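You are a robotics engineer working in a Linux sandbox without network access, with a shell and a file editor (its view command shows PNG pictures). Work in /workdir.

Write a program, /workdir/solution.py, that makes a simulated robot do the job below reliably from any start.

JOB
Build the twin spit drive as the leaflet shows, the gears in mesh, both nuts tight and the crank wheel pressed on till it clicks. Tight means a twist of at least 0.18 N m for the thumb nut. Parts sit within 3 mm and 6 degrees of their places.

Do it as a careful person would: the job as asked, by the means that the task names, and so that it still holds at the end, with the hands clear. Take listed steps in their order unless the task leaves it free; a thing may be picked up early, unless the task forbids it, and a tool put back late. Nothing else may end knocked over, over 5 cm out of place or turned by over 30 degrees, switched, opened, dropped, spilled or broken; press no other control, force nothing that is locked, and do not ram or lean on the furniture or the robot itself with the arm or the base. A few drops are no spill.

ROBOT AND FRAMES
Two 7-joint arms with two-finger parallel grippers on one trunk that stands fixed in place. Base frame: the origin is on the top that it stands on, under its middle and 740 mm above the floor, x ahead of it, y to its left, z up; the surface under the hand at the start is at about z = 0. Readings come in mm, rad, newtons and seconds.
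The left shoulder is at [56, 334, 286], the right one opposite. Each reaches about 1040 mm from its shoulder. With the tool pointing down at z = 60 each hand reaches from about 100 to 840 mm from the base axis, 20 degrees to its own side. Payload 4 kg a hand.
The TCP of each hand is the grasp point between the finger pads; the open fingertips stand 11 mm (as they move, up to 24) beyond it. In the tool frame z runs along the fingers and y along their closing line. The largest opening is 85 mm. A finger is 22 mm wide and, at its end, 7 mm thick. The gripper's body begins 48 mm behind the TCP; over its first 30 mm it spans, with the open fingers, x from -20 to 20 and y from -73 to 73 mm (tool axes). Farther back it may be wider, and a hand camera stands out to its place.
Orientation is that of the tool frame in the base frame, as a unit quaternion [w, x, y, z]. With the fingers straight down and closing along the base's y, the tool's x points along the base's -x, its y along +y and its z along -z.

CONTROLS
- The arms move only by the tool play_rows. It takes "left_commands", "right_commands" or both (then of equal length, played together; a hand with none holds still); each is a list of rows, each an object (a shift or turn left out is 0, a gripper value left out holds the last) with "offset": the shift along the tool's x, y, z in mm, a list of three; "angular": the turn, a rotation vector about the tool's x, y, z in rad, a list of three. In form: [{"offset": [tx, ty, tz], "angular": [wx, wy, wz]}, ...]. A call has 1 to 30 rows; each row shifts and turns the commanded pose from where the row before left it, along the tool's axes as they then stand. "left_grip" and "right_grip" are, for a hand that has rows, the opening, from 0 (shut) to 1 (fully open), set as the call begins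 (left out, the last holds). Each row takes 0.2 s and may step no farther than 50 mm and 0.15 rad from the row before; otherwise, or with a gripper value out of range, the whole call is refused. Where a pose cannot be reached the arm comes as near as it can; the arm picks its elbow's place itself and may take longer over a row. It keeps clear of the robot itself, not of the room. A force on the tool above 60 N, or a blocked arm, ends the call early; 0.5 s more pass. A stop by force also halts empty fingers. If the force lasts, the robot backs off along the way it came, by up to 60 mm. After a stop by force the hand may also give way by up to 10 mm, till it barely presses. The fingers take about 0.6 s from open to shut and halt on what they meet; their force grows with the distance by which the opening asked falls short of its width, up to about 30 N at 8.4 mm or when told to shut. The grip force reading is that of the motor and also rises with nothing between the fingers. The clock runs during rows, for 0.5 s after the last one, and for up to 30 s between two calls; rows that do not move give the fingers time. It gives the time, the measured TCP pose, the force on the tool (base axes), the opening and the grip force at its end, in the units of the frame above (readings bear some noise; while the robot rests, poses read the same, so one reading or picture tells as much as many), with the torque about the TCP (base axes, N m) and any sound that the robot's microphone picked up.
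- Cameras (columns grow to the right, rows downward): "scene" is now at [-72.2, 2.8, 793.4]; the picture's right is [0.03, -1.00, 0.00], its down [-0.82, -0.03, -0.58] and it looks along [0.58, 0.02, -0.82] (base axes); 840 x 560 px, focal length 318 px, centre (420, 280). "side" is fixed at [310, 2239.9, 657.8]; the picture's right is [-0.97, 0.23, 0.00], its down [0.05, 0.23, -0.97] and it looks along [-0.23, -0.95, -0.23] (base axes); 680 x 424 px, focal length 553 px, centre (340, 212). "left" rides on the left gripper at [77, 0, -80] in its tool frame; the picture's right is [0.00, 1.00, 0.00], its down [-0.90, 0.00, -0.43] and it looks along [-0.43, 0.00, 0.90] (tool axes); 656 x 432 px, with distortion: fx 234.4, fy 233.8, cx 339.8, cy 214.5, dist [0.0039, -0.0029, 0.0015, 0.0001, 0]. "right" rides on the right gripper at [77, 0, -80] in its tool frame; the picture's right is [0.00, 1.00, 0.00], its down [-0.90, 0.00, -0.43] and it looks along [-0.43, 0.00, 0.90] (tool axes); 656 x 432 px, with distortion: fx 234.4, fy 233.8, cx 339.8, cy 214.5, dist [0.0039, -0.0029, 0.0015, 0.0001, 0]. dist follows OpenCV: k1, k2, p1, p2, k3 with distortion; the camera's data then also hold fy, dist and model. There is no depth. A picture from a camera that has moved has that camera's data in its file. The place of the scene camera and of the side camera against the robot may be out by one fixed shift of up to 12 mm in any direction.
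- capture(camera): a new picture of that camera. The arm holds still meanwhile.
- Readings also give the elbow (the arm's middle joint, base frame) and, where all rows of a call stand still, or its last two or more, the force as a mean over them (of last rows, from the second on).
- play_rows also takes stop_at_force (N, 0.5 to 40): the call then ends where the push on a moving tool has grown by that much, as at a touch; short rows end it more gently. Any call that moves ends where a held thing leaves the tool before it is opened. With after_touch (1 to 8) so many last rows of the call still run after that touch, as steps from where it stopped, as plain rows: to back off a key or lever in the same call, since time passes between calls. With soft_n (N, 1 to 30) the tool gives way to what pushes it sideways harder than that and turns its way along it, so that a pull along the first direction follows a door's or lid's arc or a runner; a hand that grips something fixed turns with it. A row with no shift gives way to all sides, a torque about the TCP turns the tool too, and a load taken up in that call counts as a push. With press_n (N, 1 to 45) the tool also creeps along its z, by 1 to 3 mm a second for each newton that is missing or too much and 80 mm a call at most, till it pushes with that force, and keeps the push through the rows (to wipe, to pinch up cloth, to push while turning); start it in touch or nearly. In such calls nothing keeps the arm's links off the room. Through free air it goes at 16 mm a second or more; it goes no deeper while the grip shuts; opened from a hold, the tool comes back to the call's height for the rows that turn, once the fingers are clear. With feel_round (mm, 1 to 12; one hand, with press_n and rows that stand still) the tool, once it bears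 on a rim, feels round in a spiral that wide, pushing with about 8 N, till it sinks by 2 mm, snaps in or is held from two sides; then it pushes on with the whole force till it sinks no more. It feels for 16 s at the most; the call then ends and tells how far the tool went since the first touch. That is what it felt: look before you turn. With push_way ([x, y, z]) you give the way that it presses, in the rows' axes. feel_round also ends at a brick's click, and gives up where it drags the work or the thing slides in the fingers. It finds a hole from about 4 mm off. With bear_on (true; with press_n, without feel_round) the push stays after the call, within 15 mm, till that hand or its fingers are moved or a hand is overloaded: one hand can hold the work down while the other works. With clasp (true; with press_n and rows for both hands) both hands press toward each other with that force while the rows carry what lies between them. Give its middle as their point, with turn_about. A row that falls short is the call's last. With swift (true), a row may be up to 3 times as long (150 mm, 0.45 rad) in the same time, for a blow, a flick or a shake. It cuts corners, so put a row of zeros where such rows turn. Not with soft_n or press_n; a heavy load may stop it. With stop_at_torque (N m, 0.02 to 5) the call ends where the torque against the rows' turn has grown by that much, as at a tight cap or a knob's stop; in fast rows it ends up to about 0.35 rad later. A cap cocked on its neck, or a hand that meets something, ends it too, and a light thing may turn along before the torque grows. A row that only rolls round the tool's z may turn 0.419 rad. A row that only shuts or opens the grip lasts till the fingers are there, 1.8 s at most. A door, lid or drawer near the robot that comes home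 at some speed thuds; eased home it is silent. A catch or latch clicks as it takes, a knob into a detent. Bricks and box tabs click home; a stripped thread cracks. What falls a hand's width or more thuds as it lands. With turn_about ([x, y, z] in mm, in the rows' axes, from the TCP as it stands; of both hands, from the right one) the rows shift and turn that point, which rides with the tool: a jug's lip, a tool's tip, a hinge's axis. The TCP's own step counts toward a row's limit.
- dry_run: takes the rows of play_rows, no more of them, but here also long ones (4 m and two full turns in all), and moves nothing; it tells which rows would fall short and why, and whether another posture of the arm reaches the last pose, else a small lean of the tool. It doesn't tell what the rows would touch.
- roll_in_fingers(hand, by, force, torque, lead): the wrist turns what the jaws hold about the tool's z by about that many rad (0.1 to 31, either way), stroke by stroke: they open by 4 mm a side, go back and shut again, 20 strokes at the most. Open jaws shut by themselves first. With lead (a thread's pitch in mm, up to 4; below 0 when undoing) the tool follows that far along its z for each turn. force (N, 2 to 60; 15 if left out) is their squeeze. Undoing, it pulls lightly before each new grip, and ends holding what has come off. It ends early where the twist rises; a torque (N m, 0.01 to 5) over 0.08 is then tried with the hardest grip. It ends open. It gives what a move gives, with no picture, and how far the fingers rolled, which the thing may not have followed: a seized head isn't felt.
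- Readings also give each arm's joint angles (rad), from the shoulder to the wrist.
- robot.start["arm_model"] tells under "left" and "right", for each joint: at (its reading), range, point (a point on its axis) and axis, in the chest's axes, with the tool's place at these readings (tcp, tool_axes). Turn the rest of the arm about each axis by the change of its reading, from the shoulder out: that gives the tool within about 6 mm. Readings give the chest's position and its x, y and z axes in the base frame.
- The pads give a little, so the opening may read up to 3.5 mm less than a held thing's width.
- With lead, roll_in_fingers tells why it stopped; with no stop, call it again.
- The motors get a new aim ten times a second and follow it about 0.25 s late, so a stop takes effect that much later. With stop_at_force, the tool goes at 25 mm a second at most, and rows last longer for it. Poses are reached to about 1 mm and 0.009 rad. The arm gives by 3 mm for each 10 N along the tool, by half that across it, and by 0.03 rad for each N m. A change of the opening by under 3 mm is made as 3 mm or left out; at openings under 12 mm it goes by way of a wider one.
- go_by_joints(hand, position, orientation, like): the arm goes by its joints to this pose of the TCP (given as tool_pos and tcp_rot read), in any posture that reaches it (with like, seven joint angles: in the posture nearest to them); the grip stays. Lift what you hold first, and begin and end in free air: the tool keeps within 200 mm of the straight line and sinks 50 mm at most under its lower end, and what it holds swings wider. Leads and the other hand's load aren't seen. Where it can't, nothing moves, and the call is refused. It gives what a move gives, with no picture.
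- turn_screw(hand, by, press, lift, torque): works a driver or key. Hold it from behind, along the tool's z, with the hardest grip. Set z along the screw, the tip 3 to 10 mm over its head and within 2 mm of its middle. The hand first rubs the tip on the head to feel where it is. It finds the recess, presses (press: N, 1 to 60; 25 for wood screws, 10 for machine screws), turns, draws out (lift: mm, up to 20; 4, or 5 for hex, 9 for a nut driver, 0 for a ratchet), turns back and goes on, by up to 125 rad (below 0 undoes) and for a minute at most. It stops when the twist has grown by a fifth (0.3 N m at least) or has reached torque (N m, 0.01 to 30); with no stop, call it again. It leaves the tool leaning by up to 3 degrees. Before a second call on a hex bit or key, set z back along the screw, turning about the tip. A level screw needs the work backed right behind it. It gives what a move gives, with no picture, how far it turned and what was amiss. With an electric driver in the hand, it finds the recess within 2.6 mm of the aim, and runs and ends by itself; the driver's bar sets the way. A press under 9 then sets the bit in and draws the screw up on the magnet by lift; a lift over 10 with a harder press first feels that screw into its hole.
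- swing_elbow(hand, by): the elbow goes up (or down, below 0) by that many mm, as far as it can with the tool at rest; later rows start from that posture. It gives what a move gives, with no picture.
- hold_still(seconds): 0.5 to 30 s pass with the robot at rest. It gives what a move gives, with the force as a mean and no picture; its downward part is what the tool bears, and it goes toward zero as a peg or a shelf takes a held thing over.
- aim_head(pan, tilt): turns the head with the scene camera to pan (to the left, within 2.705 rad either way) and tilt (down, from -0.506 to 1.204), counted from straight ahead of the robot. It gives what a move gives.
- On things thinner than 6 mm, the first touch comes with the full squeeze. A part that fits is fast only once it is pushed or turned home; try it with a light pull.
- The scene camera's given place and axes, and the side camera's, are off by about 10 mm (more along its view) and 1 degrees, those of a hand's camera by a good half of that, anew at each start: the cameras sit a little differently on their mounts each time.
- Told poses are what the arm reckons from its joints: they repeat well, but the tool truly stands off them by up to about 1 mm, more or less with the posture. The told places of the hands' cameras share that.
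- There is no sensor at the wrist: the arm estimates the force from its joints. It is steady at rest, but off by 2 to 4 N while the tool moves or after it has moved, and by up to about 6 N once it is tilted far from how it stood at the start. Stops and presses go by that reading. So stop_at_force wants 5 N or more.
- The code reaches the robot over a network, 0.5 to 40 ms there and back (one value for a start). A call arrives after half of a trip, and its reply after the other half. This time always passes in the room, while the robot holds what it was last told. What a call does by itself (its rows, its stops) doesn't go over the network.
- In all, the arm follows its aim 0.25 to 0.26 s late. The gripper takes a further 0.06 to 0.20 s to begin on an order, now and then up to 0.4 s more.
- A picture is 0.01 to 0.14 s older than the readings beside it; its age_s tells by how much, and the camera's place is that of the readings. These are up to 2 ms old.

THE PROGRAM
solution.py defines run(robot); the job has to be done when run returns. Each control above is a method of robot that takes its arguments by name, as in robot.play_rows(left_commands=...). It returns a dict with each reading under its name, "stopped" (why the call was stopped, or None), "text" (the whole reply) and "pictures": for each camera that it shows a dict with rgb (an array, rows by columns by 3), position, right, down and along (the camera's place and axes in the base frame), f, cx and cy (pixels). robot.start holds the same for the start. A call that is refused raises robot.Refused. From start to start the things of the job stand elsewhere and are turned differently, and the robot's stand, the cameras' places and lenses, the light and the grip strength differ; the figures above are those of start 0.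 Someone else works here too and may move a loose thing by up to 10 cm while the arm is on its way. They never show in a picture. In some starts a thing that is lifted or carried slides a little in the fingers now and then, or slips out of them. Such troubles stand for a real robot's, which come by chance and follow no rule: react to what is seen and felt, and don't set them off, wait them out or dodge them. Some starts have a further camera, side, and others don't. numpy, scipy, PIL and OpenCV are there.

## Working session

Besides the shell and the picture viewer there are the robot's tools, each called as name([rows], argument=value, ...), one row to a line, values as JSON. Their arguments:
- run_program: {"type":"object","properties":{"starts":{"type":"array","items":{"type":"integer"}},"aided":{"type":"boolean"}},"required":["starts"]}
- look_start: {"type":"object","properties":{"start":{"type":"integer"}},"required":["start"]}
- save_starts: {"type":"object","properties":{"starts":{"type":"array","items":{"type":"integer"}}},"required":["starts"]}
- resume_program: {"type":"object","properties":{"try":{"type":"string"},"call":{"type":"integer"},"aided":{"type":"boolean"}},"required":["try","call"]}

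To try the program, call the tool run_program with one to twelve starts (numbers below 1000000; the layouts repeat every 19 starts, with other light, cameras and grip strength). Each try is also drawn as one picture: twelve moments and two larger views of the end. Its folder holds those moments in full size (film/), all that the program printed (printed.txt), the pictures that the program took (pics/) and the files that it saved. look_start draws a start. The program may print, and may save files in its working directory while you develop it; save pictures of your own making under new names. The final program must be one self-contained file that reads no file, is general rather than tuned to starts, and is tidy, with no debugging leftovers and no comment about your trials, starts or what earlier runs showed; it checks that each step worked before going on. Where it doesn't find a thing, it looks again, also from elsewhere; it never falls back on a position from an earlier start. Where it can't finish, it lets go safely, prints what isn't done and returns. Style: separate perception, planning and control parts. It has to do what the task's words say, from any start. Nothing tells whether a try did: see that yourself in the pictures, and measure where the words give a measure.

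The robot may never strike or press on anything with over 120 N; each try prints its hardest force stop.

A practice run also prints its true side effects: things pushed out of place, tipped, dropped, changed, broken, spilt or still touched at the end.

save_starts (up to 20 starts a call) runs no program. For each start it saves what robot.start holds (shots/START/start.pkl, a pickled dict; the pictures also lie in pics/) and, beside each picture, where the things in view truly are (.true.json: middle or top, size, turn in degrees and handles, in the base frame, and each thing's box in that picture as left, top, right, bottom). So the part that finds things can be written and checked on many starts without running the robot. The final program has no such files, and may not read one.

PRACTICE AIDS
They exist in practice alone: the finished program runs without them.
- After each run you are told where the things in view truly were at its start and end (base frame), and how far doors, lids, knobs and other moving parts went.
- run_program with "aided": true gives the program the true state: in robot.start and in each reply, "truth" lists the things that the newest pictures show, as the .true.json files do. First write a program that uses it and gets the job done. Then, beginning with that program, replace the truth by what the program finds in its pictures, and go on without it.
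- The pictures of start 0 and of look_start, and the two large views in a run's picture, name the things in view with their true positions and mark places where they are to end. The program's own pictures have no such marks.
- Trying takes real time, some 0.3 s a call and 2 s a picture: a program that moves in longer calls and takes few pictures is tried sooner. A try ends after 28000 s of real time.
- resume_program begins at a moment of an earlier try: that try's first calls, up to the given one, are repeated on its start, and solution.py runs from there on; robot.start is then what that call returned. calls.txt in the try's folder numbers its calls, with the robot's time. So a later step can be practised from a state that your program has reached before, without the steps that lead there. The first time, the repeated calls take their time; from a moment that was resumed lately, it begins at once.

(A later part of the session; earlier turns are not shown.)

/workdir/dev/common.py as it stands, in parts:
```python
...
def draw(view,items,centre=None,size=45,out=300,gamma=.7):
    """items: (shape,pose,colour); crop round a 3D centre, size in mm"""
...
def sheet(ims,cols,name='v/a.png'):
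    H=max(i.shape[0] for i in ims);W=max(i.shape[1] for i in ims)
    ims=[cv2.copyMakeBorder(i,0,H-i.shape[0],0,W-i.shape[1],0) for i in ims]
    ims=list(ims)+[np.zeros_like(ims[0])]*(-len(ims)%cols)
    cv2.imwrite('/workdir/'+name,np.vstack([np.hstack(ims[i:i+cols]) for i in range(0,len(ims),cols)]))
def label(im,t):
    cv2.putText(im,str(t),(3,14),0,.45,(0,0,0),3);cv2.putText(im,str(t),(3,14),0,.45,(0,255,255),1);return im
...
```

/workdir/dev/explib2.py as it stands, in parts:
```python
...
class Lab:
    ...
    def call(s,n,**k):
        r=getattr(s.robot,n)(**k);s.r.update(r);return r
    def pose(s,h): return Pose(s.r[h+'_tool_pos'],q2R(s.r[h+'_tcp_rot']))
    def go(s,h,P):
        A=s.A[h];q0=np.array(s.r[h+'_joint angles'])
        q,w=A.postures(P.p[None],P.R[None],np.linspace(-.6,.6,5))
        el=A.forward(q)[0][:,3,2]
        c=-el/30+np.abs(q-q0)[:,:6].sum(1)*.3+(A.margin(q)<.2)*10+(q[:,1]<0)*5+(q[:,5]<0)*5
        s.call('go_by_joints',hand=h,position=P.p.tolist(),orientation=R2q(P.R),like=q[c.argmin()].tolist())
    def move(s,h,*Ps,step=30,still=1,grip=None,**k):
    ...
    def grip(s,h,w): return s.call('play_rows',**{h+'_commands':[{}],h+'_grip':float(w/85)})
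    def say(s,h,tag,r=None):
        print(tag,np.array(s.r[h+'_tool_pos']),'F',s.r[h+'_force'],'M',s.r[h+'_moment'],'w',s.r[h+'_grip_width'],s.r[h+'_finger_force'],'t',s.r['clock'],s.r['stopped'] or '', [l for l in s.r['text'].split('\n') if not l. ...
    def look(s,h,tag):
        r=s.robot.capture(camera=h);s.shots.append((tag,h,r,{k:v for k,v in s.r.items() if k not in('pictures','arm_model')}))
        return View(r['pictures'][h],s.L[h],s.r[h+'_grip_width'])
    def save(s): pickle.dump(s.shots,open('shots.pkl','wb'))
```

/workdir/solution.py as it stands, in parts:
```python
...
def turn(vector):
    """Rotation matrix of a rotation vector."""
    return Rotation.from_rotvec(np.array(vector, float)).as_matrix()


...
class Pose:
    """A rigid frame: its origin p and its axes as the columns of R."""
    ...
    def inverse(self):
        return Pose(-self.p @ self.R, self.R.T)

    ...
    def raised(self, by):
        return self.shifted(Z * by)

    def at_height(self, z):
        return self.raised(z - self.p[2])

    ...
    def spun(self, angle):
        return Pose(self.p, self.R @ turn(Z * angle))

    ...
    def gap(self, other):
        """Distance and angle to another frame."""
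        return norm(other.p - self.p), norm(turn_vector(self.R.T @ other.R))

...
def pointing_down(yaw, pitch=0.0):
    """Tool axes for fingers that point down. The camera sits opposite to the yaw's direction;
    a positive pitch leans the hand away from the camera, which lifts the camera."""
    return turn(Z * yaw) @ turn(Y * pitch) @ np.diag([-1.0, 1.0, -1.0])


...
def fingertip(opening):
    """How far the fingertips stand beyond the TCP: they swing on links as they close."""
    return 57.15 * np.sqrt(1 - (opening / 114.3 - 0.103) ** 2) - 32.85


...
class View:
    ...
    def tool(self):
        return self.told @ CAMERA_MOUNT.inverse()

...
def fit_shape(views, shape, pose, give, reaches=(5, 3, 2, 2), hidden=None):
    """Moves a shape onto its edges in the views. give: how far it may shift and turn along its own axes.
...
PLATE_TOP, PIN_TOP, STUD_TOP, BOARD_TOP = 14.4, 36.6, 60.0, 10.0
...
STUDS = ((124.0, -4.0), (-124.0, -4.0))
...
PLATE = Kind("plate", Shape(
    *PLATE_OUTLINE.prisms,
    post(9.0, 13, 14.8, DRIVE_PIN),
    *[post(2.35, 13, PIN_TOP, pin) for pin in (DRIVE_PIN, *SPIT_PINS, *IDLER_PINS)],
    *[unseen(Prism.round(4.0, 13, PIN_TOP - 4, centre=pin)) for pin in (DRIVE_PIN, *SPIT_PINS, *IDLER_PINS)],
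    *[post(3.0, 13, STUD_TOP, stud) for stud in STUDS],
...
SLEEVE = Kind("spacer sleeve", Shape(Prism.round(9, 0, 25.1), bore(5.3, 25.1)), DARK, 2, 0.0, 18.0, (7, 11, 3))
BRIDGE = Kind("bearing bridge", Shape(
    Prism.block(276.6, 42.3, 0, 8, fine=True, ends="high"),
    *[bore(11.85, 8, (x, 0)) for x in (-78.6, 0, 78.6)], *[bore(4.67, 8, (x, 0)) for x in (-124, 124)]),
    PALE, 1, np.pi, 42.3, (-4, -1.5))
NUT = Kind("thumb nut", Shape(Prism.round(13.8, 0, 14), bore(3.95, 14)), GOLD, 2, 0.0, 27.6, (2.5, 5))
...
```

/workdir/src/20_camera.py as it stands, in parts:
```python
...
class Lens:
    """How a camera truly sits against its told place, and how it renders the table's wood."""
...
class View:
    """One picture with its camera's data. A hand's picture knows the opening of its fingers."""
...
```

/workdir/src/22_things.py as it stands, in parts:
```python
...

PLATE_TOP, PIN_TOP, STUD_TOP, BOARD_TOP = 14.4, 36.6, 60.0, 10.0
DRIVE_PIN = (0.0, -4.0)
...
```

```bash
cd /workdir; cut -c1-170 runs/006_start16/printed.txt | head -40; cat > dev/c4.py <<'E'
from common import *
S=pickle.load(open(sys.argv[1]+'/shots.pkl','rb'))
ims=[label(cv2.resize(S[int(i)][2]['pictures'][S[int(i)][1]]['rgb'][...,::-1].copy(),None,fx=1,fy=1),S[int(i)][0]) for i in sys.argv[2:]]
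sheet(ims,2)
E
python3 dev/c4.py runs/006_start16 3 4 15 19 20 21
```

```text
left [488.65  30.35   0.  ] 0.6908947693929403
right [487.69  30.77   0.  ] 0.7794917394483895
[487.61  30.94   0.  ] -20.3495646703016 0.8517060332781933
drive gear [ 476.4  -284.63   10.  ] 0.7462627243584503
 at grasp [ 476.4 -283.8   47.5] F [-0.4, 1.4, 0.3] M [-0.28, 0.1, 0.09] w 44.1 0.0 t 27.1  
 shut [ 476.9 -284.    47.7] F [-1.0, 1.8, 0.6] M [-0.43, -0.05, 0.06] w 21.4 41.4 t 28.2  ["right joints allow a turn about the tool's z of: [6.283, -1.396]"]
 held [ 0.49 -0.73 37.7 ] [ 1.91 -0.01 37.98] 1.8982592572849277 0.5422984037508947 1.7642873128234748
 above [487.5  26.8  78. ] F [0.7, -0.5, -0.3] M [-0.01, 0.21, 0.04] w 21.4 41.5 t 34.0  
 off [-0.3   0.16 25.61]
 down [487.8  27.   52.7] F [-0.5, 0.7, 2.3] M [-0.21, 0.23, 0.13] w 21.4 41.6 t 36.8 stopped in row 10 (right hand): the force on the tool changed by as much as was aske
 left [0.   0.36 0.31]
 open [488.1  26.7  52.5] F [0.2, 0.4, 1.8] M [-0.21, 0.22, 0.12] w 36.3 0.1 t 37.7  ["right joints allow a turn about the tool's z of: [5.934, -1.571]"]
spit gear [ 528.98 -404.15   10.  ] 0.6783087111629236
 at grasp [ 528.6 -404.    47. ] F [1.0, -0.1, 0.0] M [0.02, 0.29, -0.03] w 44.5 0.0 t 45.3  
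 shut [ 528.6 -404.1   47.1] F [0.9, -0.2, -0.1] M [-0.06, 0.29, -0.04] w 21.4 41.9 t 46.4  ["right joints allow a turn about the tool's z of: [6.283, -1.047]"]
 held [-0.4  -0.06 37.1 ] [-0.06  0.09 37.22] 3.186535034106463 0.5113478949459203 0.40557180995613795
 above [560.1  -0.9  76.9] F [1.1, 0.6, 0.1] M [-0.14, 0.17, -0.06] w 21.1 41.7 t 52.8  
 off [ 0.32 -0.47 25.28]
 down [560.2   0.1  52.1] F [0.0, -0.3, 2.0] M [-0.05, 0.27, 0.15] w 21.1 41.8 t 55.7 stopped in row 10 (right hand): the force on the tool changed by as much as was aske
 left [0.42 0.53 0.48]
 open [560.2   0.1  52. ] F [0.3, 0.0, 1.4] M [-0.02, 0.25, 0.14] w 35.9 0.0 t 56.8  ["right joints allow a turn about the tool's z of: [5.934, -1.396]"]
spit gear [ 465.95 -191.65   10.  ] 0.6764642388313625
 at grasp [ 465.6 -191.4   46.9] F [0.8, -1.3, 0.7] M [0.05, 0.16, 0.04] w 44.1 0.1 t 63.0  
 shut [ 465.7 -191.4   47.1] F [0.8, -1.2, 1.0] M [0.06, 0.17, 0.07] w 21.4 42.1 t 64.6  ["right joints allow a turn about the tool's z of: [6.283, -1.571]"]
 held [-0.42 -0.28 37.1 ] [-0.17 -0.01 37.06] 0.5294641203338651 0.5896610926712653 0.0
 above [412.3  54.2  76.1] F [-0.1, -0.6, 0.3] M [0.07, 0.09, 0.06] w 21.4 41.9 t 70.0  
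 off [ 0.24 -0.37 24.64]
 down [411.9  55.   52.1] F [0.3, -0.2, 1.1] M [-0.12, 0.2, 0.12] w 21.4 41.6 t 72.9 stopped in row 10 (right hand): the force on the tool changed by as much as was asked
 left [-0.16  0.43  0.64]
 open [411.9  55.   52. ] F [0.5, 0.2, 0.4] M [-0.13, 0.15, 0.12] w 36.3 0.0 t 74.2  ["right joints allow a turn about the tool's z of: [5.76, -1.92]"]
idler gear [ 364.47 -348.21   10.  ] 0.7218210258546041
 at grasp [ 364.1 -348.2   46.3] F [1.0, -1.4, 0.5] M [-0.04, 0.3, 0.02] w 39.8 0.2 t 82.0  
 shut [ 364.1 -348.2   46.3] F [1.1, -1.4, 0.3] M [-0.07, 0.24, 0.04] w 16.8 41.5 t 82.9  ["right joints allow a turn about the tool's z of: [6.283, -1.571]"]
 held [-0.45 -0.   36.3 ] [-0.1   0.03 36.53] 3.6040587422496024 0.5581373685417338 0.38537693104325416
 above [531.8  36.1  76.3] F [-1.3, 0.5, 1.0] M [-0.12, -0.1, 0.14] w 16.4 42.0 t 89.3  
 off [ 0.43  0.15 25.37]
 down [531.8  36.7  50.9] F [-2.1, -0.8, 8.0] M [-0.36, 0.21, 0.01] w 16.4 41.6 t 91.8  ["right joints allow a turn about the tool's z of: [5.76, -1.396]"]
 left [ 0.43  0.75 -0.03]
 open [531.7  36.7  50.9] F [-0.3, 0.8, 1.0] M [-0.28, 0.09, -0.01] w 31.6 0.1 t 93.2  ["right joints allow a turn about the tool's z of: [5.76, -1.396]"]
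idler gear [ 355.65 -222.45   10.  ] 0.709445520813887
```

View /workdir/v/a.png

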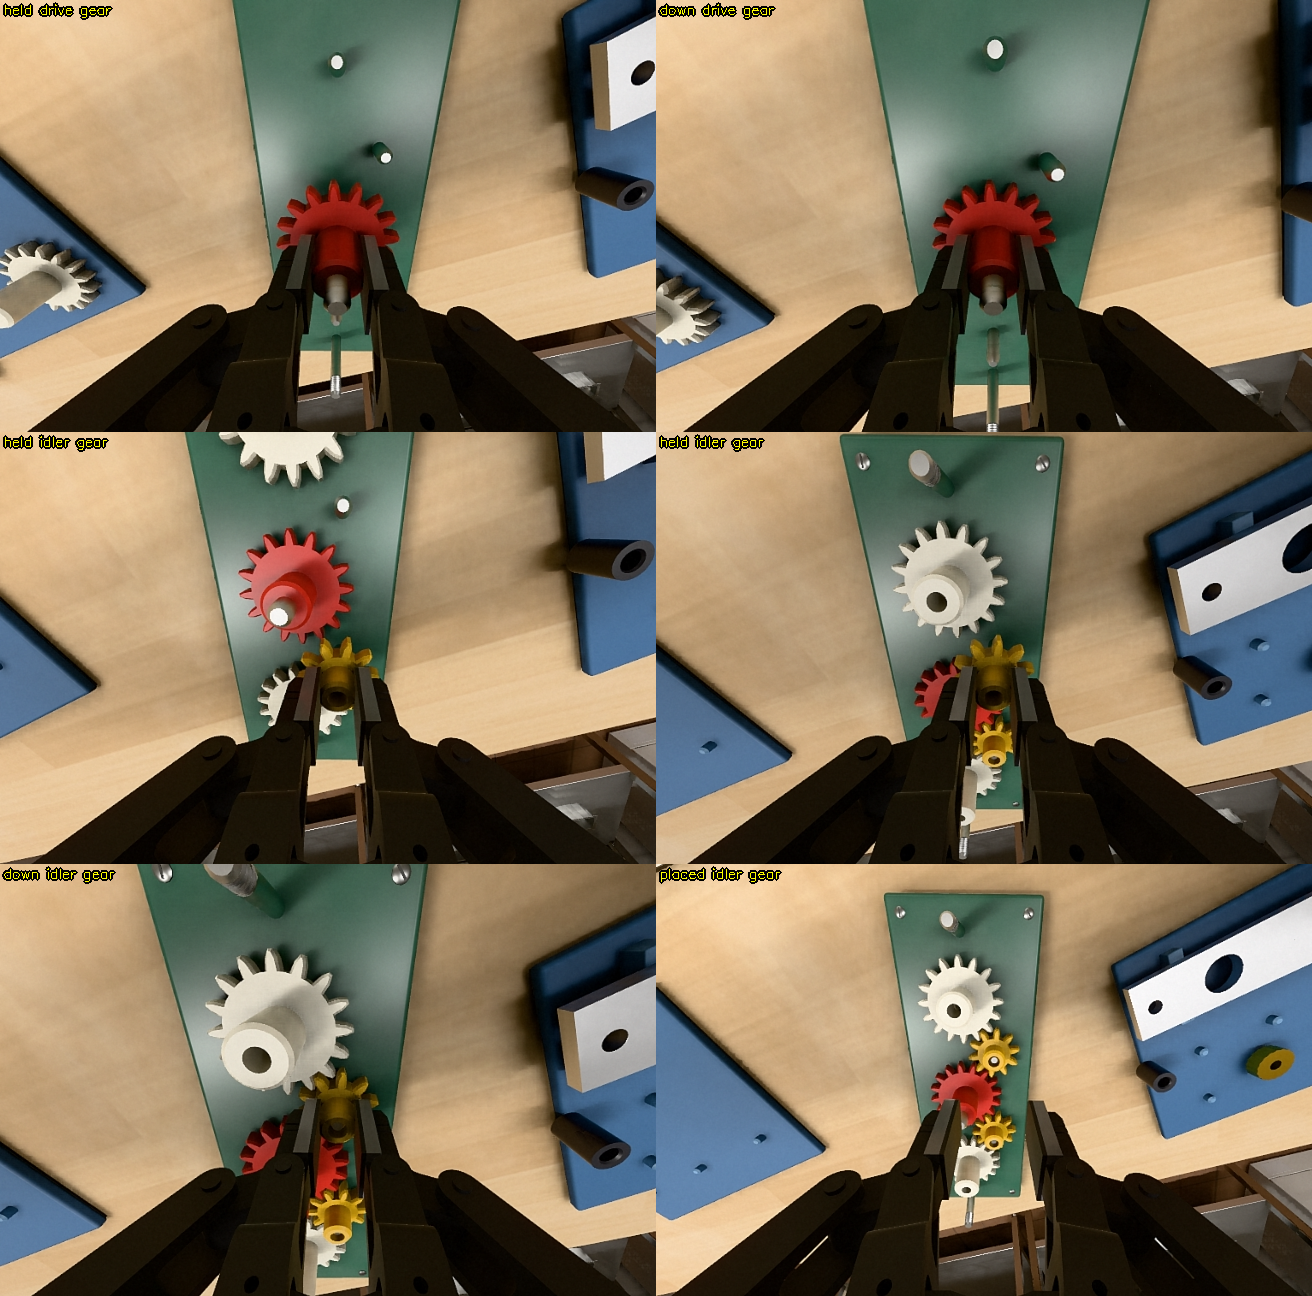

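```bash
cd /workdir; tail -3 runs/006_start16/calls.txt | cut -c1-200; cat > dev/e5.py <<'E'
def run(robot):
    B=Lab(robot);print(list(robot.start.keys()))
    B.L['left'].error=np.array([-1.446,2.055,10.476,-.0007,.0058,.0032]);B.L['left'].calibrated=True
    P=Pose([487.61,30.94,0],turn(Z*np.radians(-20.35)))
    B.move('right',B.pose('right').at_height(250),Pose([450,-400,300],B.pose('right').R),step=45)
    h='left';yaw=P.yaw
    B.go(h,Pose([500,330,170],pointing_down(yaw)))
    B.move(h,Pose([520,30,170],pointing_down(yaw)))
    v=B.look(h,'plate');Pl,a=fit_shape([v],PLATE.shape,P,[2,2,0,0,0,.02],reaches=(3,2,2));print(Pl.p,np.degrees(Pl.yaw),a);P=Pl
    def pick(kind,c,R,lev,yaw0=0,z=10):
        B.move(h,Pose([*c[:2],130],R),grip=min(85,kind.width+18))
        v=B.look(h,'hover '+kind.name)
        part,a=fit_shape([v],kind.shape,Pose([*c[:2],z]).spun(yaw0),[2,2,0,0,0,.1 if kind.period else 0]);print(kind.name,part.p,a)
        G=Pose(part.p+Z*(lev+fingertip(kind.width)),R)
        B.move(h,G.raised(30),still=0);B.move(h,G,step=10);B.say(h,' at grasp')
        r=B.grip(h,0);B.say(h,' shut')
        held=B.pose(h).inverse()@part
        B.move(h,G.raised(20),G.at_height(130),step=20)
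        return held
    def place(kind,held,target,lift,extra=4,force=8):
        goal=target@held.inverse()
        B.move(h,goal.at_height(130),goal.raised(lift+8))
        v=B.look(h,'held '+kind.name)
        f,a=fit_shape([v],kind.shape,v.tool@held,[2,2,1,.03,.03,.1 if kind.period else 0]);held2=v.tool.inverse()@f
        print(' held',held.p,held2.p,np.degrees(held.gap(held2)[1]),a,np.degrees(f.tilt))
        goal=target@held2.inverse() if kind is BRIDGE else Pose(target.p-B.pose(h).R@held2.p,B.pose(h).R)
        B.move(h,goal.raised(lift+3));B.say(h,' above')
        r=B.move(h,B.pose(h).at_height(goal.p[2]-extra),step=3,still=0,stop_at_force=force);B.say(h,' down');print(' left',B.pose(h).p-goal.p)
        B.look(h,'down '+kind.name)
        return goal
    def leave(kind):
        r=B.grip(h,min(85,kind.width+14));B.say(h,' open')
        B.move(h,B.pose(h).raised(20),B.pose(h).at_height(140),step=20)
        B.look(h,'placed '+kind.name)
    try:
        for c,stud,y in[((523,184),STUDS[0],0),((472,416),STUDS[1],0)]:
            held=pick(SLEEVE,c,pointing_down(np.radians(9)),7)
            R=pointing_down(yaw)
            place(SLEEVE,held,Pose(P([*stud,PLATE_TOP]),R@held.R),45.6);leave(SLEEVE)
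        held=pick(BRIDGE,(443,307),pointing_down(np.radians(99-180)),-3,np.radians(99-180),20)
        place(BRIDGE,held,Pose(P([0,-4,39.5]),P.R),24.5);leave(BRIDGE)
        for c,stud in[((554,362),STUDS[0])]:
            held=pick(NUT,c,pointing_down(np.radians(-20)),2.5)
            R=pointing_down(yaw)
            place(NUT,held,Pose(P([*stud,47.5]),R@held.R),12.5,extra=0)
            for i in range(4):
                r=B.call('roll_in_fingers',hand=h,by=12,force=20,torque=.25,lead=1.25);B.say(h,' roll',r)
                B.look(h,'rolled')
    finally: B.save()
E
cat src/*.py dev/explib2.py dev/e5.py > solution.py
```

```text
73 110.9 s play_rows
74 112.4 s play_rows
75 112.4 s capture
```

resume_program(try="006_start16", call=75, aided=true)

```text
start 16: the program ran to its end; ended at 194 s after 65 calls; force stops 0; side effects: spit drive base is still touched; picture: runs/007_start16/film.png
truly, at the start (base frame, mm): spit drive plate middle [488.0, 31.0, 30.0], turned -20.0 degrees; spit gear middle [529.0, -404.0, 31.0], turned 41.0 degrees; idler gear middle [366.0, -349.0, 23.0], turned -137.0 degrees; drive gear middle [476.0, -284.0, 35.0], turned 96.0 degrees; idler gear middle [356.0, -222.0, 22.0], turned -27.0 degrees; spit gear middle [466.0, -192.0, 31.0], turned 96.0 degrees; spacer sleeve middle [523.0, 184.0, 23.0], turned -116.0 degrees; spacer sleeve middle [472.0, 416.0, 23.0], turned 101.0 degrees; bearing bridge middle [443.0, 307.0, 24.0], turned 99.0 degrees; thumb nut middle [554.0, 362.0, 17.0], turned -35.0 degrees; thumb nut middle [546.0, 278.0, 17.0], turned 22.0 degrees; crank wheel middle [533.0, 437.0, 27.0], turned -53.0 degrees; bridge board middle [500.0, 316.0, 10.0], turned 99.0 degrees; gear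 board middle [427.0, -290.0, 9.0], turned 96.0 degrees; spit drive leaflet middle [180.0, 24.0, 133.0], turned 86.0 degrees
truly, at the end (base frame, mm): spit drive plate middle [488.0, 31.0, 30.0], turned -20.0 degrees; spit gear middle [560.0, 0.0, 36.0], turned 37.0 degrees; idler gear middle [532.0, 36.0, 27.0], turned -142.0 degrees; drive gear middle [487.0, 27.0, 40.0], turned 99.0 degrees; idler gear middle [458.0, 63.0, 27.0], turned -27.0 degrees; spit gear middle [413.0, 54.0, 36.0], turned 94.0 degrees; spacer sleeve middle [603.0, -16.0, 28.0], turned -146.0 degrees; spacer sleeve middle [370.0, 70.0, 28.0], turned 57.0 degrees; bearing bridge middle [487.0, 26.0, 52.0], turned 160.0 degrees; thumb nut middle [525.0, 326.0, 17.0], turned -28.0 degrees; thumb nut middle [546.0, 278.0, 17.0], turned 22.0 degrees; crank wheel middle [533.0, 437.0, 27.0], turned -53.0 degrees; gear board middle [427.0, -290.0, 9.0], turned 96.0 degrees; bridge board middle [500.0, 316.0, 10.0], turned 99.0 degrees; green t-shirt middle [309.0, -633.0, 32.0], its own corners (two of the hem, then the upper outer ends) [[305.0, -554.0, 1.0], [313.0, -626.0, 1.0], [211.0, -682.0, 1.0], [386.0, -578.0, 1.0]], the middle of its top edge [287.0, -717.0, 5.0], 20% lying open; spit drive leaflet middle [180.0, 24.0, 133.0], turned 86.0 degrees
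nded pose now lies on the row's line, as far along as the tool got 
 left [ 0.48 -0.62 43.68]
 open [370.6  69.8  89.3] F [-1.4, 0.7, -0.5] M [-0.14, -0.22, 0.06] w 32.0 0.0 t 152.7  
bearing bridge [443.21 306.75  20.  ] 0.8766082020149096
 at grasp [443.5 306.8  39.2] F [-0.1, 1.9, 0.2] M [-0.34, 0.02, 0.15] w 60.1 0.1 t 159.2  
 shut [443.4 307.   39.4] F [0.0, 1.4, -1.1] M [-0.26, 0.06, 0.14] w 42.1 41.7 t 160.6  
 held [-0.22 -0.23 19.4 ] [ 0.94 -0.07 19.73] 0.7417039959418312 0.6914913369038937 0.6123505800366266
 above [488.3  25.8  87. ] F [1.0, 0.4, -1.6] M [-0.11, 0.09, 0.06] w 42.1 41.1 t 166.4  
 down [488.1  26.3  67.7] F [1.5, 1.6, 0.8] M [-0.11, 0.06, 0.37] w 42.1 41.4 t 168.8 stopped in row 9 (left hand): the force on the tool changed by as much as was asked; the commanded pose now lies on the row's line, as far along as the tool got 
 left [ 0.24 -0.26  8.47]
 open [488.2  26.2  68. ] F [0.6, 1.2, 2.5] M [-0.15, -0.06, 0.27] w 56.6 0.0 t 169.7  
thumb nut [553.6  361.77  10.  ] 0.7297053210395437
 at grasp [554.6 362.6  39.1] F [3.6, 2.3, 6.0] M [-0.43, 0.43, 0.22] w 45.6 0.1 t 176.9  
 shut [553.9 361.8  36. ] F [0.0, 2.2, 1.5] M [-0.32, -0.05, 0.12] w 0.0 33.1 t 178.0  
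 held [ 0.25 -0.24 26.  ] [ 0.01  0.04 26.83] 1.246419389653843 0.37284233978186376 1.1371082360267897
 above [602.8 -17.2  89.5] F [0.7, 1.0, 0.3] M [-0.19, 0.17, 0.14] w 0.0 33.3 t 184.6  
 down [603.4 -17.   84. ] F [0.8, 2.1, 2.8] M [-0.45, 0.23, 0.14] w 0.0 33.6 t 186.3 stopped in row 6 (left hand): the force on the tool changed by as much as was asked; the commanded pose now lies on the row's line, as far along as the tool got 
 left [ 0.27 -0.07  9.67]
 roll [603.4 -17.   84. ] F [1.1, 2.1, 2.1] M [-0.44, 0.23, 0.13] w 0.0 34.2 t 188.3 the jaws are shut, and hold nothing ['fingers rolled: 0.0', 'strokes: 0', 'stopped: the jaws are shut, and hold nothing']
 roll [603.4 -17.   84. ] F [1.1, 2.2, 2.2] M [-0.45, 0.24, 0.13] w 0.0 33.8 t 190.4 the jaws are shut, and hold nothing ['fingers rolled: 0.0', 'strokes: 0', 'stopped: the jaws are shut, and hold nothing']
 roll [603.4 -17.   84. ] F [1.0, 2.1, 2.2] M [-0.44, 0.22, 0.14] w 0.0 34.1 t 192.4 the jaws are shut, and hold nothing ['fingers rolled: 0.0', 'strokes: 0', 'stopped: the jaws are shut, and hold nothing']
 roll [603.4 -17.   84. ] F [1.1, 2.1, 2.1] M [-0.45, 0.25, 0.13] w 0.0 33.3 t 194.4 the jaws are shut, and hold nothing ['fingers rolled: 0.0', 'strokes: 0', 'stopped: the jaws are shut, and hold nothing']
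```

```bash
cd /workdir; cut -c1-170 runs/007_start16/printed.txt | head -18; python3 dev/c4.py runs/007_start16 2 7 10 11 12 13 14 15
```

```text
['stopped', 'text', 'clock', 'left_tool_pos', 'left_tcp_rot', 'left_force', 'left_moment', 'left_grip_width', 'left_finger_force', 'left_joint angles', 'left_elbow', 'rig
[488.29  30.32   0.  ] -20.508883918303468 0.5864626453693892
spacer sleeve [523.68 183.85  10.  ] 0.807619554090552
 at grasp [523.8 183.8  41.1] F [1.0, 0.6, 0.2] M [-0.12, 0.16, 0.21] w 36.3 0.1 t 125.0  
 shut [523.8 183.8  41.1] F [1.0, 2.0, 0.6] M [-0.26, 0.14, 0.18] w 17.2 41.5 t 126.1  
 held [ 0.1  0.2 31.1] [-0.25 -0.04 31.3 ] 0.3190532344132694 0.5803839830007356 0.3313832902962288
 above [603.2 -16.7  94. ] F [0.0, 2.1, 1.1] M [-0.37, -0.02, 0.14] w 17.2 41.7 t 131.7  
 down [603.6 -16.2  77.6] F [0.6, 0.7, 1.3] M [0.03, 0.2, 0.1] w 17.2 41.5 t 134.1 stopped in row 10 (left hand): the force on the tool changed by as much as was asked; t
 left [ 0.73  0.56 31.9 ]
 open [603.6 -16.2  77.5] F [1.0, 0.1, 0.6] M [0.03, 0.18, 0.1] w 32.0 0.0 t 135.1  
spacer sleeve [472.31 415.65  10.  ] 0.8144993263593379
 at grasp [471.8 415.5  41. ] F [-0.1, 0.6, 0.2] M [-0.18, -0.02, 0.09] w 35.9 0.1 t 142.8  
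 shut [471.8 415.5  41. ] F [0.1, 0.8, 0.4] M [-0.21, 0.04, 0.05] w 17.2 42.0 t 143.9  
 held [-0.53  0.06 31.  ] [-0.73 -0.16 31.32] 0.2877825633652398 0.49970054154434185 0.2979846719857317
 above [370.3  70.7  93.9] F [0.1, 1.0, 0.5] M [-0.13, -0.09, 0.1] w 17.2 41.4 t 150.3  
 down [370.6  69.8  89.4] F [-1.5, 1.1, 0.4] M [-0.14, -0.22, 0.07] w 17.2 41.7 t 151.7 stopped in row 4 (left hand): the force on the tool changed by as much as was aske
 left [ 0.48 -0.62 43.68]
 open [370.6  69.8  89.3] F [-1.4, 0.7, -0.5] M [-0.14, -0.22, 0.06] w 32.0 0.0 t 152.7  
```

View /workdir/v/a.png

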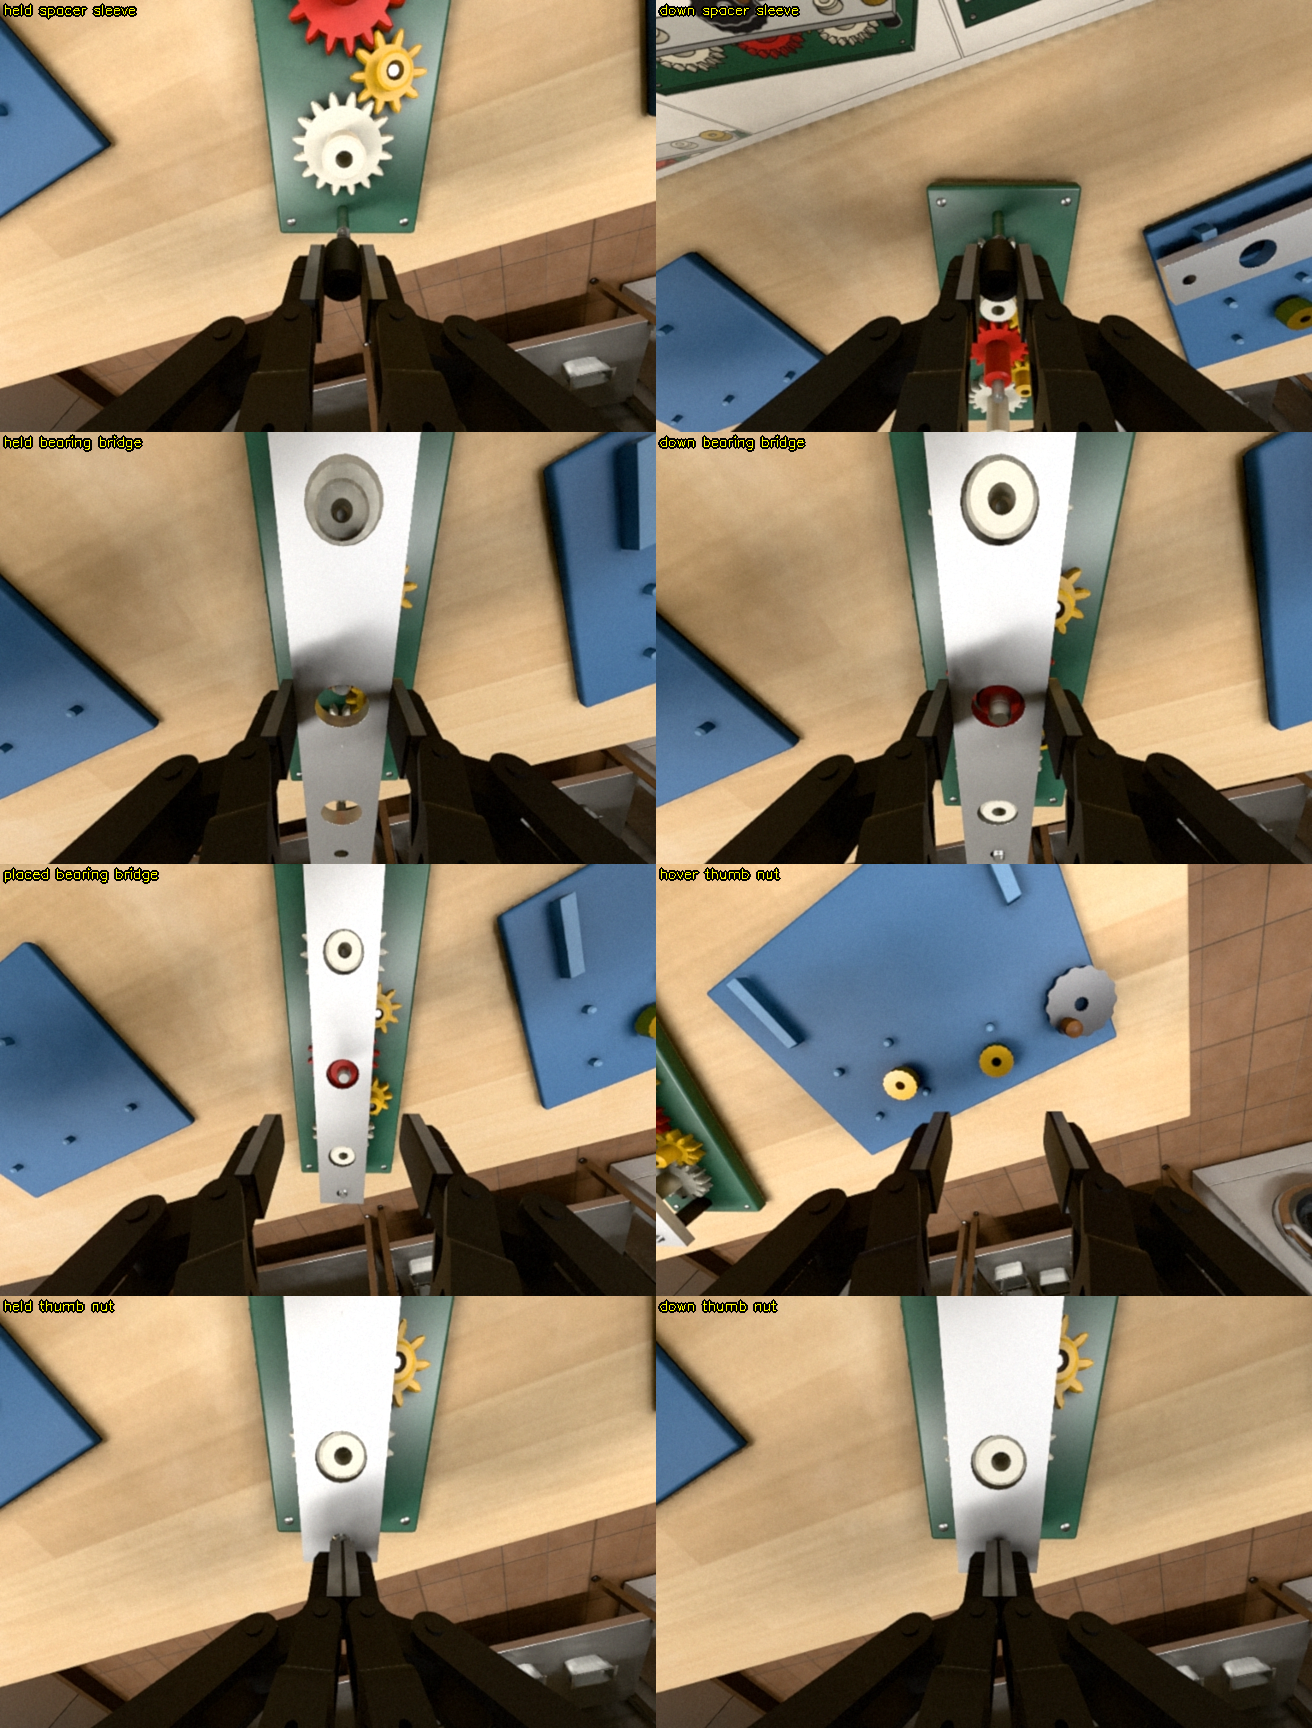

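```bash
cd /workdir; cat runs/007_start16/calls.txt | tr '\n' ';' | tail -c 1700; cat > dev/c5.py <<'E'
from common import *
S=pickle.load(open('runs/007_start16/shots.pkl','rb'))
print([(i,s[0]) for i,s in enumerate(S)])
for i in (11,12,13,14):
    print(i,[(t['name'],t['centre'],t['tilt'],t['foot_top_z']) for t in S[i][2]['truth'] if t['name'] in('bearing bridge','thumb nut','spacer sleeve')])
L=Lens();L.error=np.array([-1.446,2.055,10.476,-.0007,.0058,.0032]);L.calibrated=True
P=Pose([487.61,30.94,0],turn(Z*np.radians(-20.35)))
ims=[]
for i,k in((2,0),(3,0),(4,0),(6,1),(7,1),(8,1)):
    v=View(S[i][2]['pictures']['left'],L,None)
    ims.append(label(draw(v,[],P([*STUDS[k],52]),size=32,out=400,gamma=.5),S[i][0]))
S=pickle.load(open('runs/004_start16/shots.pkl','rb'))
L=Lens();L.error=np.array([-.29,5.2,12.9,-.0143,.0113,-.0134]);L.calibrated=True
for i,k in((4,0),(5,0),(5,1)):
    v=View(S[i][2]['pictures']['right'],L,None)
    ims.append(draw(v,[],P([*STUDS[k],40]),size=32,out=400,gamma=.8))
sheet(ims,3)
E
python3 dev/c5.py
```

```text
_rows;61 94.9 s capture;62 97.8 s play_rows;63 97.8 s capture;64 98.8 s play_rows;65 100.1 s play_rows;66 101.3 s play_rows;67 102.8 s play_rows;68 106.1 s play_rows;69 106.1 s capture;70 107.1 s play_rows;71 109.9 s play_rows;72 109.9 s capture;73 110.9 s play_rows;74 112.4 s play_rows;75 112.4 s capture;76 116.1 s play_rows;77 117.8 s go_by_joints;78 120.7 s play_rows;79 120.7 s capture;80 122.7 s play_rows;81 122.7 s capture;82 123.7 s play_rows;83 125.0 s play_rows;84 126.1 s play_rows;85 128.0 s play_rows;86 130.7 s play_rows;87 130.8 s capture;88 131.7 s play_rows;89 134.1 s play_rows;90 134.2 s capture;91 135.1 s play_rows;92 136.6 s play_rows;93 136.6 s capture;94 140.6 s play_rows;95 140.6 s capture;96 141.5 s play_rows;97 142.8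 s play_rows;98 143.9 s play_rows;99 145.9 s play_rows;100 149.4 s play_rows;101 149.4 s capture;102 150.3 s play_rows;103 151.7 s play_rows;104 151.8 s capture;105 152.7 s play_rows;106 154.0 s play_rows;107 154.0 s capture;108 156.5 s play_rows;109 156.6 s capture;110 157.9 s play_rows;111 159.2 s play_rows;112 160.6 s play_rows;113 162.3 s play_rows;114 165.4 s play_rows;115 165.5 s capture;116 166.4 s play_rows;117 168.8 s play_rows;118 168.8 s capture;119 169.7 s play_rows;120 171.2 s play_rows;121 171.3 s capture;122 174.4 s play_rows;123 174.4 s capture;124 175.6 s play_rows;125 176.9 s play_rows;126 178.0 s play_rows;127 179.9 s play_rows;128 183.7 s play_rows;129 183.7 s capture;130 184.6 s play_rows;131 186.3 s play_rows;132 186.3 s capture;133 188.3 s roll_in_fingers;134 188.3 s capture;135 190.4 s roll_in_fingers;136 190.4 s capture;137 192.4 s roll_in_fingers;138 192.4 s capture;139 194.4 s roll_in_fingers;140 194.5 s capture;[(0, 'plate'), (1, 'hover spacer sleeve'), (2, 'held spacer sleeve'), (3, 'down spacer sleeve'), (4, 'placed spacer sleeve'), (5, 'hover spacer sleeve'), (6, 'held spacer sleeve'), (7, 'down spacer sleeve'), (8, 'placed spacer sleeve'), (9, 'hover bearing bridge'), (10, 'held bearing bridge'), (11, 'down bearing bridge'), (12, 'placed bearing bridge'), (13, 'hover thumb nut'), (14, 'held thumb nut'), (15, 'down thumb nut'), (16, 'rolled'), (17, 'rolled'), (18, 'rolled'), (19, 'rolled')]
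11 [('spacer sleeve', [603.0, -16.0, 28.0], 0, [15.0, 40.0]), ('spacer sleeve', [370.0, 70.0, 28.0], 0, [15.0, 40.0]), ('bearing bridge', [487.0, 26.0, 53.0], 1, [48.0, 57.0]), ('thumb nut', [554.0, 362.0, 17.0], 0, [10.0, 24.0]), ('thumb nut', [546.0, 278.0, 17.0], 0, [10.0, 24.0])]
12 [('spacer sleeve', [603.0, -16.0, 28.0], 0, [15.0, 40.0]), ('spacer sleeve', [370.0, 70.0, 28.0], 0, [15.0, 40.0]), ('bearing bridge', [487.0, 26.0, 52.0], 0, [48.0, 56.0]), ('thumb nut', [554.0, 362.0, 17.0], 0, [10.0, 24.0]), ('thumb nut', [546.0, 278.0, 17.0], 0, [10.0, 24.0])]
13 [('spacer sleeve', [603.0, -16.0, 28.0], 0, [15.0, 40.0]), ('spacer sleeve', [370.0, 70.0, 28.0], 0, [15.0, 40.0]), ('bearing bridge', [487.0, 26.0, 52.0], 0, [48.0, 56.0]), ('thumb nut', [554.0, 362.0, 17.0], 0, [10.0, 24.0]), ('thumb nut', [546.0, 278.0, 17.0], 0, [10.0, 24.0])]
14 [('spacer sleeve', [603.0, -16.0, 28.0], 0, [15.0, 40.0]), ('spacer sleeve', [370.0, 70.0, 28.0], 0, [15.0, 40.0]), ('bearing bridge', [487.0, 26.0, 52.0], 0, [48.0, 56.0]), ('thumb nut', [525.0, 326.0, 17.0], 0, [10.0, 24.0]), ('thumb nut', [546.0, 278.0, 17.0], 0, [10.0, 24.0])]
```

View /workdir/v/a.png

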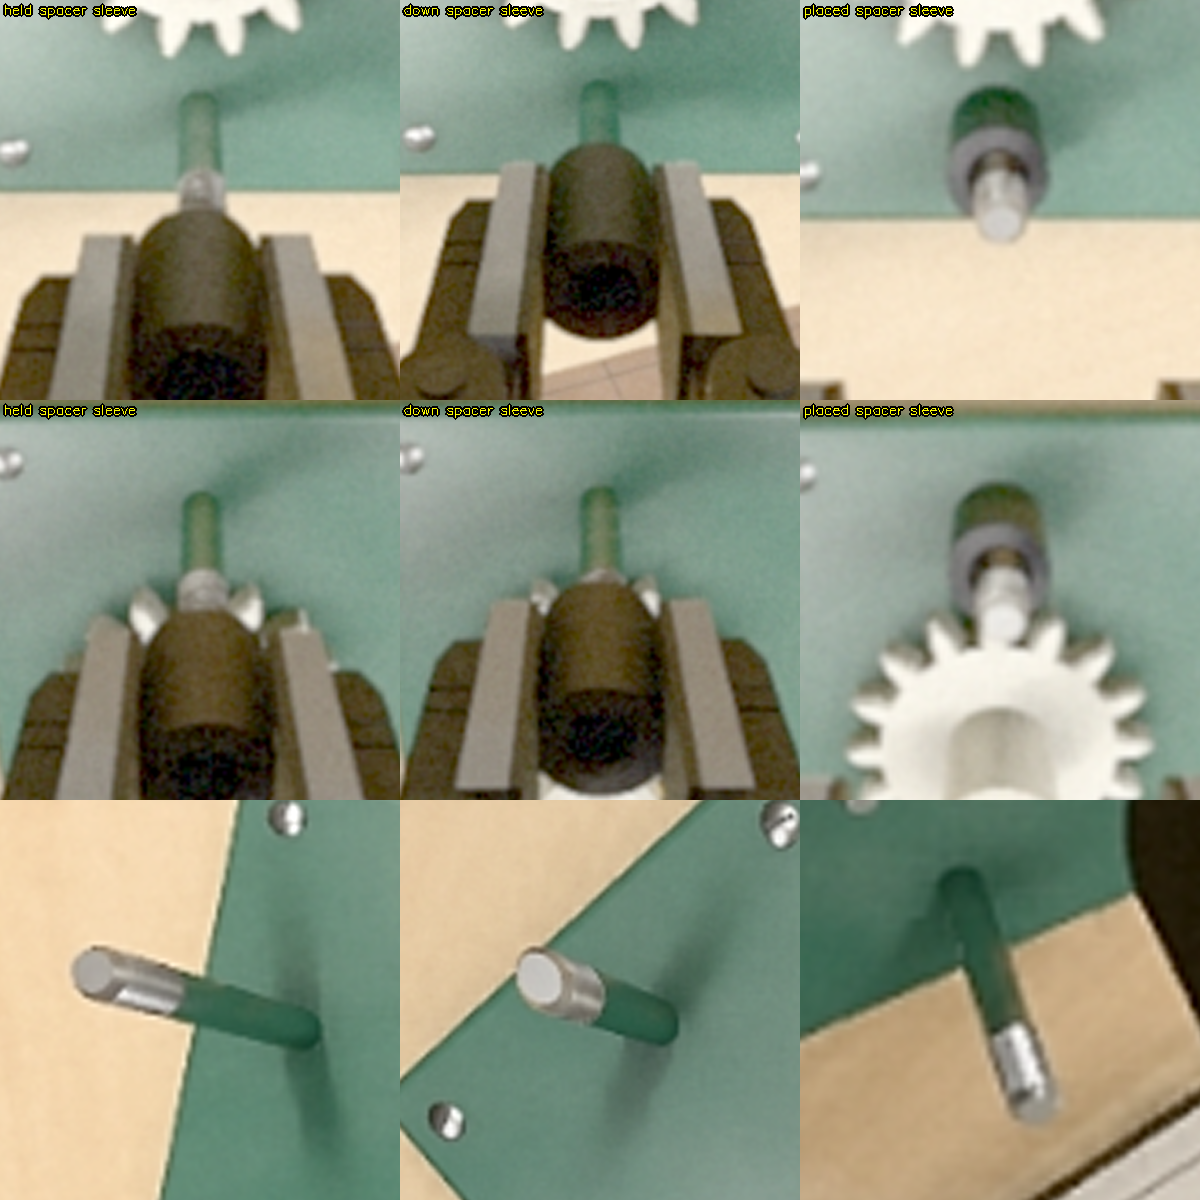

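```bash
cd /workdir; python3 - <<'E'
s=open('dev/e5.py').read()
a=s.index("    B.move('right'");b=s.index("    def pick")
s=s[:a]+"    h='left';yaw=P.yaw\n"+s[b:]
a=s.index("        for c,stud,y in");
s=s[:a]+'''        def tr(n): print('   T',[(t['centre'],t['tilt'],t['yaw']) for t in B.shots[-1][2]['truth'] if t['name']==n])
        def path(pts):
            pts=np.array([[0,0,0]]+list(pts)+[[0,0,0]],float);d=np.diff(pts,axis=0)
            return [{'offset':[a,b,0],'angular':[0,0,c]} for a,b,c in d.tolist()]
        for amp in(.7,1.2,1.8):
            t=np.arange(1,17)*np.pi/4
            r=B.call('play_rows',left_commands=path(np.c_[amp*np.cos(t),amp*np.sin(t),amp/100*np.sin(t*1.5)]),press_n=6);B.say(h,'wiggle',r)
            B.look(h,'wiggled');tr('bearing bridge')
            if B.pose(h).p[2]<61:break
        leave(BRIDGE);tr('bearing bridge')
        for c,stud in[((546,278),STUDS[0])]:
            held=pick(NUT,c,pointing_down(np.radians(45)),2.5)
            R=pointing_down(yaw)
            place(NUT,held,Pose(P([*stud,48]),R@held.R),12.5,extra=0);tr('thumb nut')
            for i in range(5):
                r=B.call('roll_in_fingers',hand=h,by=12,force=20,torque=.25,lead=1.25);B.say(h,' roll',r)
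                B.look(h,'rolled');tr('thumb nut')
    finally: B.save()
'''
s=s.replace("print(list(robot.start.keys()))","")
open('dev/e6.py','w').write(s)
s=open('dev/explib2.py').read()
s=s.replace("s.r['stopped'] or ''","(s.r['stopped'] or '')[:70]").replace("'head','truth'))][:4]","'head','truth','left joints','right joints','stopped'))][:6]")
open('dev/explib2.py','w').write(s)
E
sed -i 's/PLATE_TOP, PIN_TOP, STUD_TOP, BOARD_TOP = 14.4/PLATE_TOP, PIN_TOP, STUD_TOP, BOARD_TOP = 15.0/' src/22_things.py
cat src/*.py dev/explib2.py dev/e6.py > solution.py
```

```text
(no output)
```

resume_program(try="007_start16", call=117, aided=true)

```text
start 16: the program ran to its end; ended at 209 s after 30 calls; force stops 0; side effects: spit drive base is still touched; picture: runs/008_start16/film.png
truly, at the start (base frame, mm): spit drive plate middle [488.0, 31.0, 30.0], turned -20.0 degrees; spit gear middle [529.0, -404.0, 31.0], turned 41.0 degrees; idler gear middle [366.0, -349.0, 23.0], turned -137.0 degrees; drive gear middle [476.0, -284.0, 35.0], turned 96.0 degrees; idler gear middle [356.0, -222.0, 22.0], turned -27.0 degrees; spit gear middle [466.0, -192.0, 31.0], turned 96.0 degrees; spacer sleeve middle [523.0, 184.0, 23.0], turned -116.0 degrees; spacer sleeve middle [472.0, 416.0, 23.0], turned 101.0 degrees; bearing bridge middle [443.0, 307.0, 24.0], turned 99.0 degrees; thumb nut middle [554.0, 362.0, 17.0], turned -35.0 degrees; thumb nut middle [546.0, 278.0, 17.0], turned 22.0 degrees; crank wheel middle [533.0, 437.0, 27.0], turned -53.0 degrees; bridge board middle [500.0, 316.0, 10.0], turned 99.0 degrees; gear board middle [427.0, -290.0, 9.0], turned 96.0 degrees; spit drive leaflet middle [180.0, 24.0, 133.0], turned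 86.0 degrees
truly, at the end (base frame, mm): spit drive plate middle [488.0, 31.0, 30.0], turned -20.0 degrees; spit gear middle [560.0, 0.0, 36.0], turned 37.0 degrees; idler gear middle [532.0, 36.0, 27.0], turned -142.0 degrees; drive gear middle [487.0, 27.0, 40.0], turned 99.0 degrees; idler gear middle [458.0, 63.0, 27.0], turned -27.0 degrees; spit gear middle [413.0, 54.0, 36.0], turned 94.0 degrees; spacer sleeve middle [603.0, -16.0, 28.0], turned -146.0 degrees; spacer sleeve middle [370.0, 70.0, 28.0], turned 73.0 degrees; bearing bridge middle [486.0, 27.0, 44.0], turned 160.0 degrees; thumb nut middle [554.0, 362.0, 17.0], turned -35.0 degrees; thumb nut middle [498.0, 316.0, 17.0], turned 21.0 degrees; crank wheel middle [533.0, 437.0, 27.0], turned -53.0 degrees; gear board middle [427.0, -290.0, 9.0], turned 96.0 degrees; bridge board middle [500.0, 316.0, 10.0], turned 99.0 degrees; green t-shirt middle [309.0, -633.0, 32.0], its own corners (two of the hem, then the upper outer ends) [[305.0, -554.0, 1.0], [313.0, -626.0, 1.0], [211.0, -682.0, 1.0], [386.0, -578.0, 1.0]], the middle of its top edge [287.0, -717.0, 5.0], 20% lying open; spit drive leaflet middle [180.0, 24.0, 133.0], turned 86.0 degrees
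wiggle [487.9  26.4  61.9] F [1.4, 3.0, 2.2] M [0.0, 0.33, 0.12] w 42.1 41.9 t 172.9  []
   T [([487.0, 26.0, 48.0], 2, 160.0)]
wiggle [487.9  26.4  61.8] F [1.1, 3.8, 4.7] M [-0.12, 0.15, 0.05] w 42.1 41.6 t 176.8  []
   T [([487.0, 26.0, 48.0], 2, 160.0)]
wiggle [487.1  26.6  57.7] F [0.8, 5.0, 2.6] M [-0.3, -0.09, -0.13] w 42.1 41.4 t 180.8  []
   T [([486.0, 27.0, 44.0], 0, 160.0)]
 open [487.   26.5  57.7] F [1.4, 1.1, 0.8] M [-0.12, 0.3, 0.02] w 56.2 0.0 t 182.1  
   T [([486.0, 27.0, 44.0], 0, 160.0)]
thumb nut [546.41 277.33  10.  ] 0.796914514162108
 at grasp [546.6 277.1  36.6] F [2.2, 1.4, 0.9] M [-0.31, 0.46, 0.15] w 46.0 0.1 t 189.1  
 shut [546.6 277.2  36.5] F [1.7, 1.1, -0.5] M [-0.29, 0.39, 0.12] w 0.0 31.1 t 190.7  
 held [ 0.17  0.34 26.5 ] [ 0.49  0.27 27.22] 0.5750621739395823 0.3511290575836673 0.0
 above [602.8 -15.7  90.9] F [-2.0, 0.1, 0.1] M [0.01, -0.37, 0.21] w 0.0 30.6 t 196.6  
 down [603.3 -15.6  84.2] F [-0.5, 2.0, 1.1] M [-0.27, -0.1, 0.17] w 0.0 31.1 t 198.3 stopped in row 6 (left hand): the force on the tool changed by as much 
 left [0.37 0.6  8.98]
   T [([554.0, 362.0, 17.0], 0, -35.0), ([498.0, 316.0, 17.0], 0, 21.0)]
 roll [603.3 -15.6  84.2] F [-0.1, 1.9, 0.7] M [-0.26, -0.1, 0.15] w 0.0 31.1 t 200.3 the jaws are shut, and hold nothing ['fingers rolled: 0.0', 'strokes: 0']
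   T [([554.0, 362.0, 17.0], 0, -35.0), ([498.0, 316.0, 17.0], 0, 21.0)]
 roll [603.3 -15.6  84.2] F [0.0, 2.0, 0.7] M [-0.26, -0.09, 0.16] w 0.0 30.8 t 202.4 the jaws are shut, and hold nothing ['fingers rolled: 0.0', 'strokes: 0']
   T [([554.0, 362.0, 17.0], 0, -35.0), ([498.0, 316.0, 17.0], 0, 21.0)]
 roll [603.3 -15.6  84.2] F [-0.3, 2.0, 0.7] M [-0.27, -0.11, 0.17] w 0.0 30.6 t 204.4 the jaws are shut, and hold nothing ['fingers rolled: 0.0', 'strokes: 0']
   T [([554.0, 362.0, 17.0], 0, -35.0), ([498.0, 316.0, 17.0], 0, 21.0)]
 roll [603.3 -15.6  84.2] F [-0.2, 1.9, 0.6] M [-0.26, -0.12, 0.18] w 0.0 30.7 t 206.5 the jaws are shut, and hold nothing ['fingers rolled: 0.0', 'strokes: 0']
   T [([554.0, 362.0, 17.0], 0, -35.0), ([498.0, 316.0, 17.0], 0, 21.0)]
 roll [603.3 -15.6  84.2] F [0.0, 2.0, 0.6] M [-0.28, -0.08, 0.18] w 0.0 30.9 t 208.5 the jaws are shut, and hold nothing ['fingers rolled: 0.0', 'strokes: 0']
   T [([554.0, 362.0, 17.0], 0, -35.0), ([498.0, 316.0, 17.0], 0, 21.0)]
```

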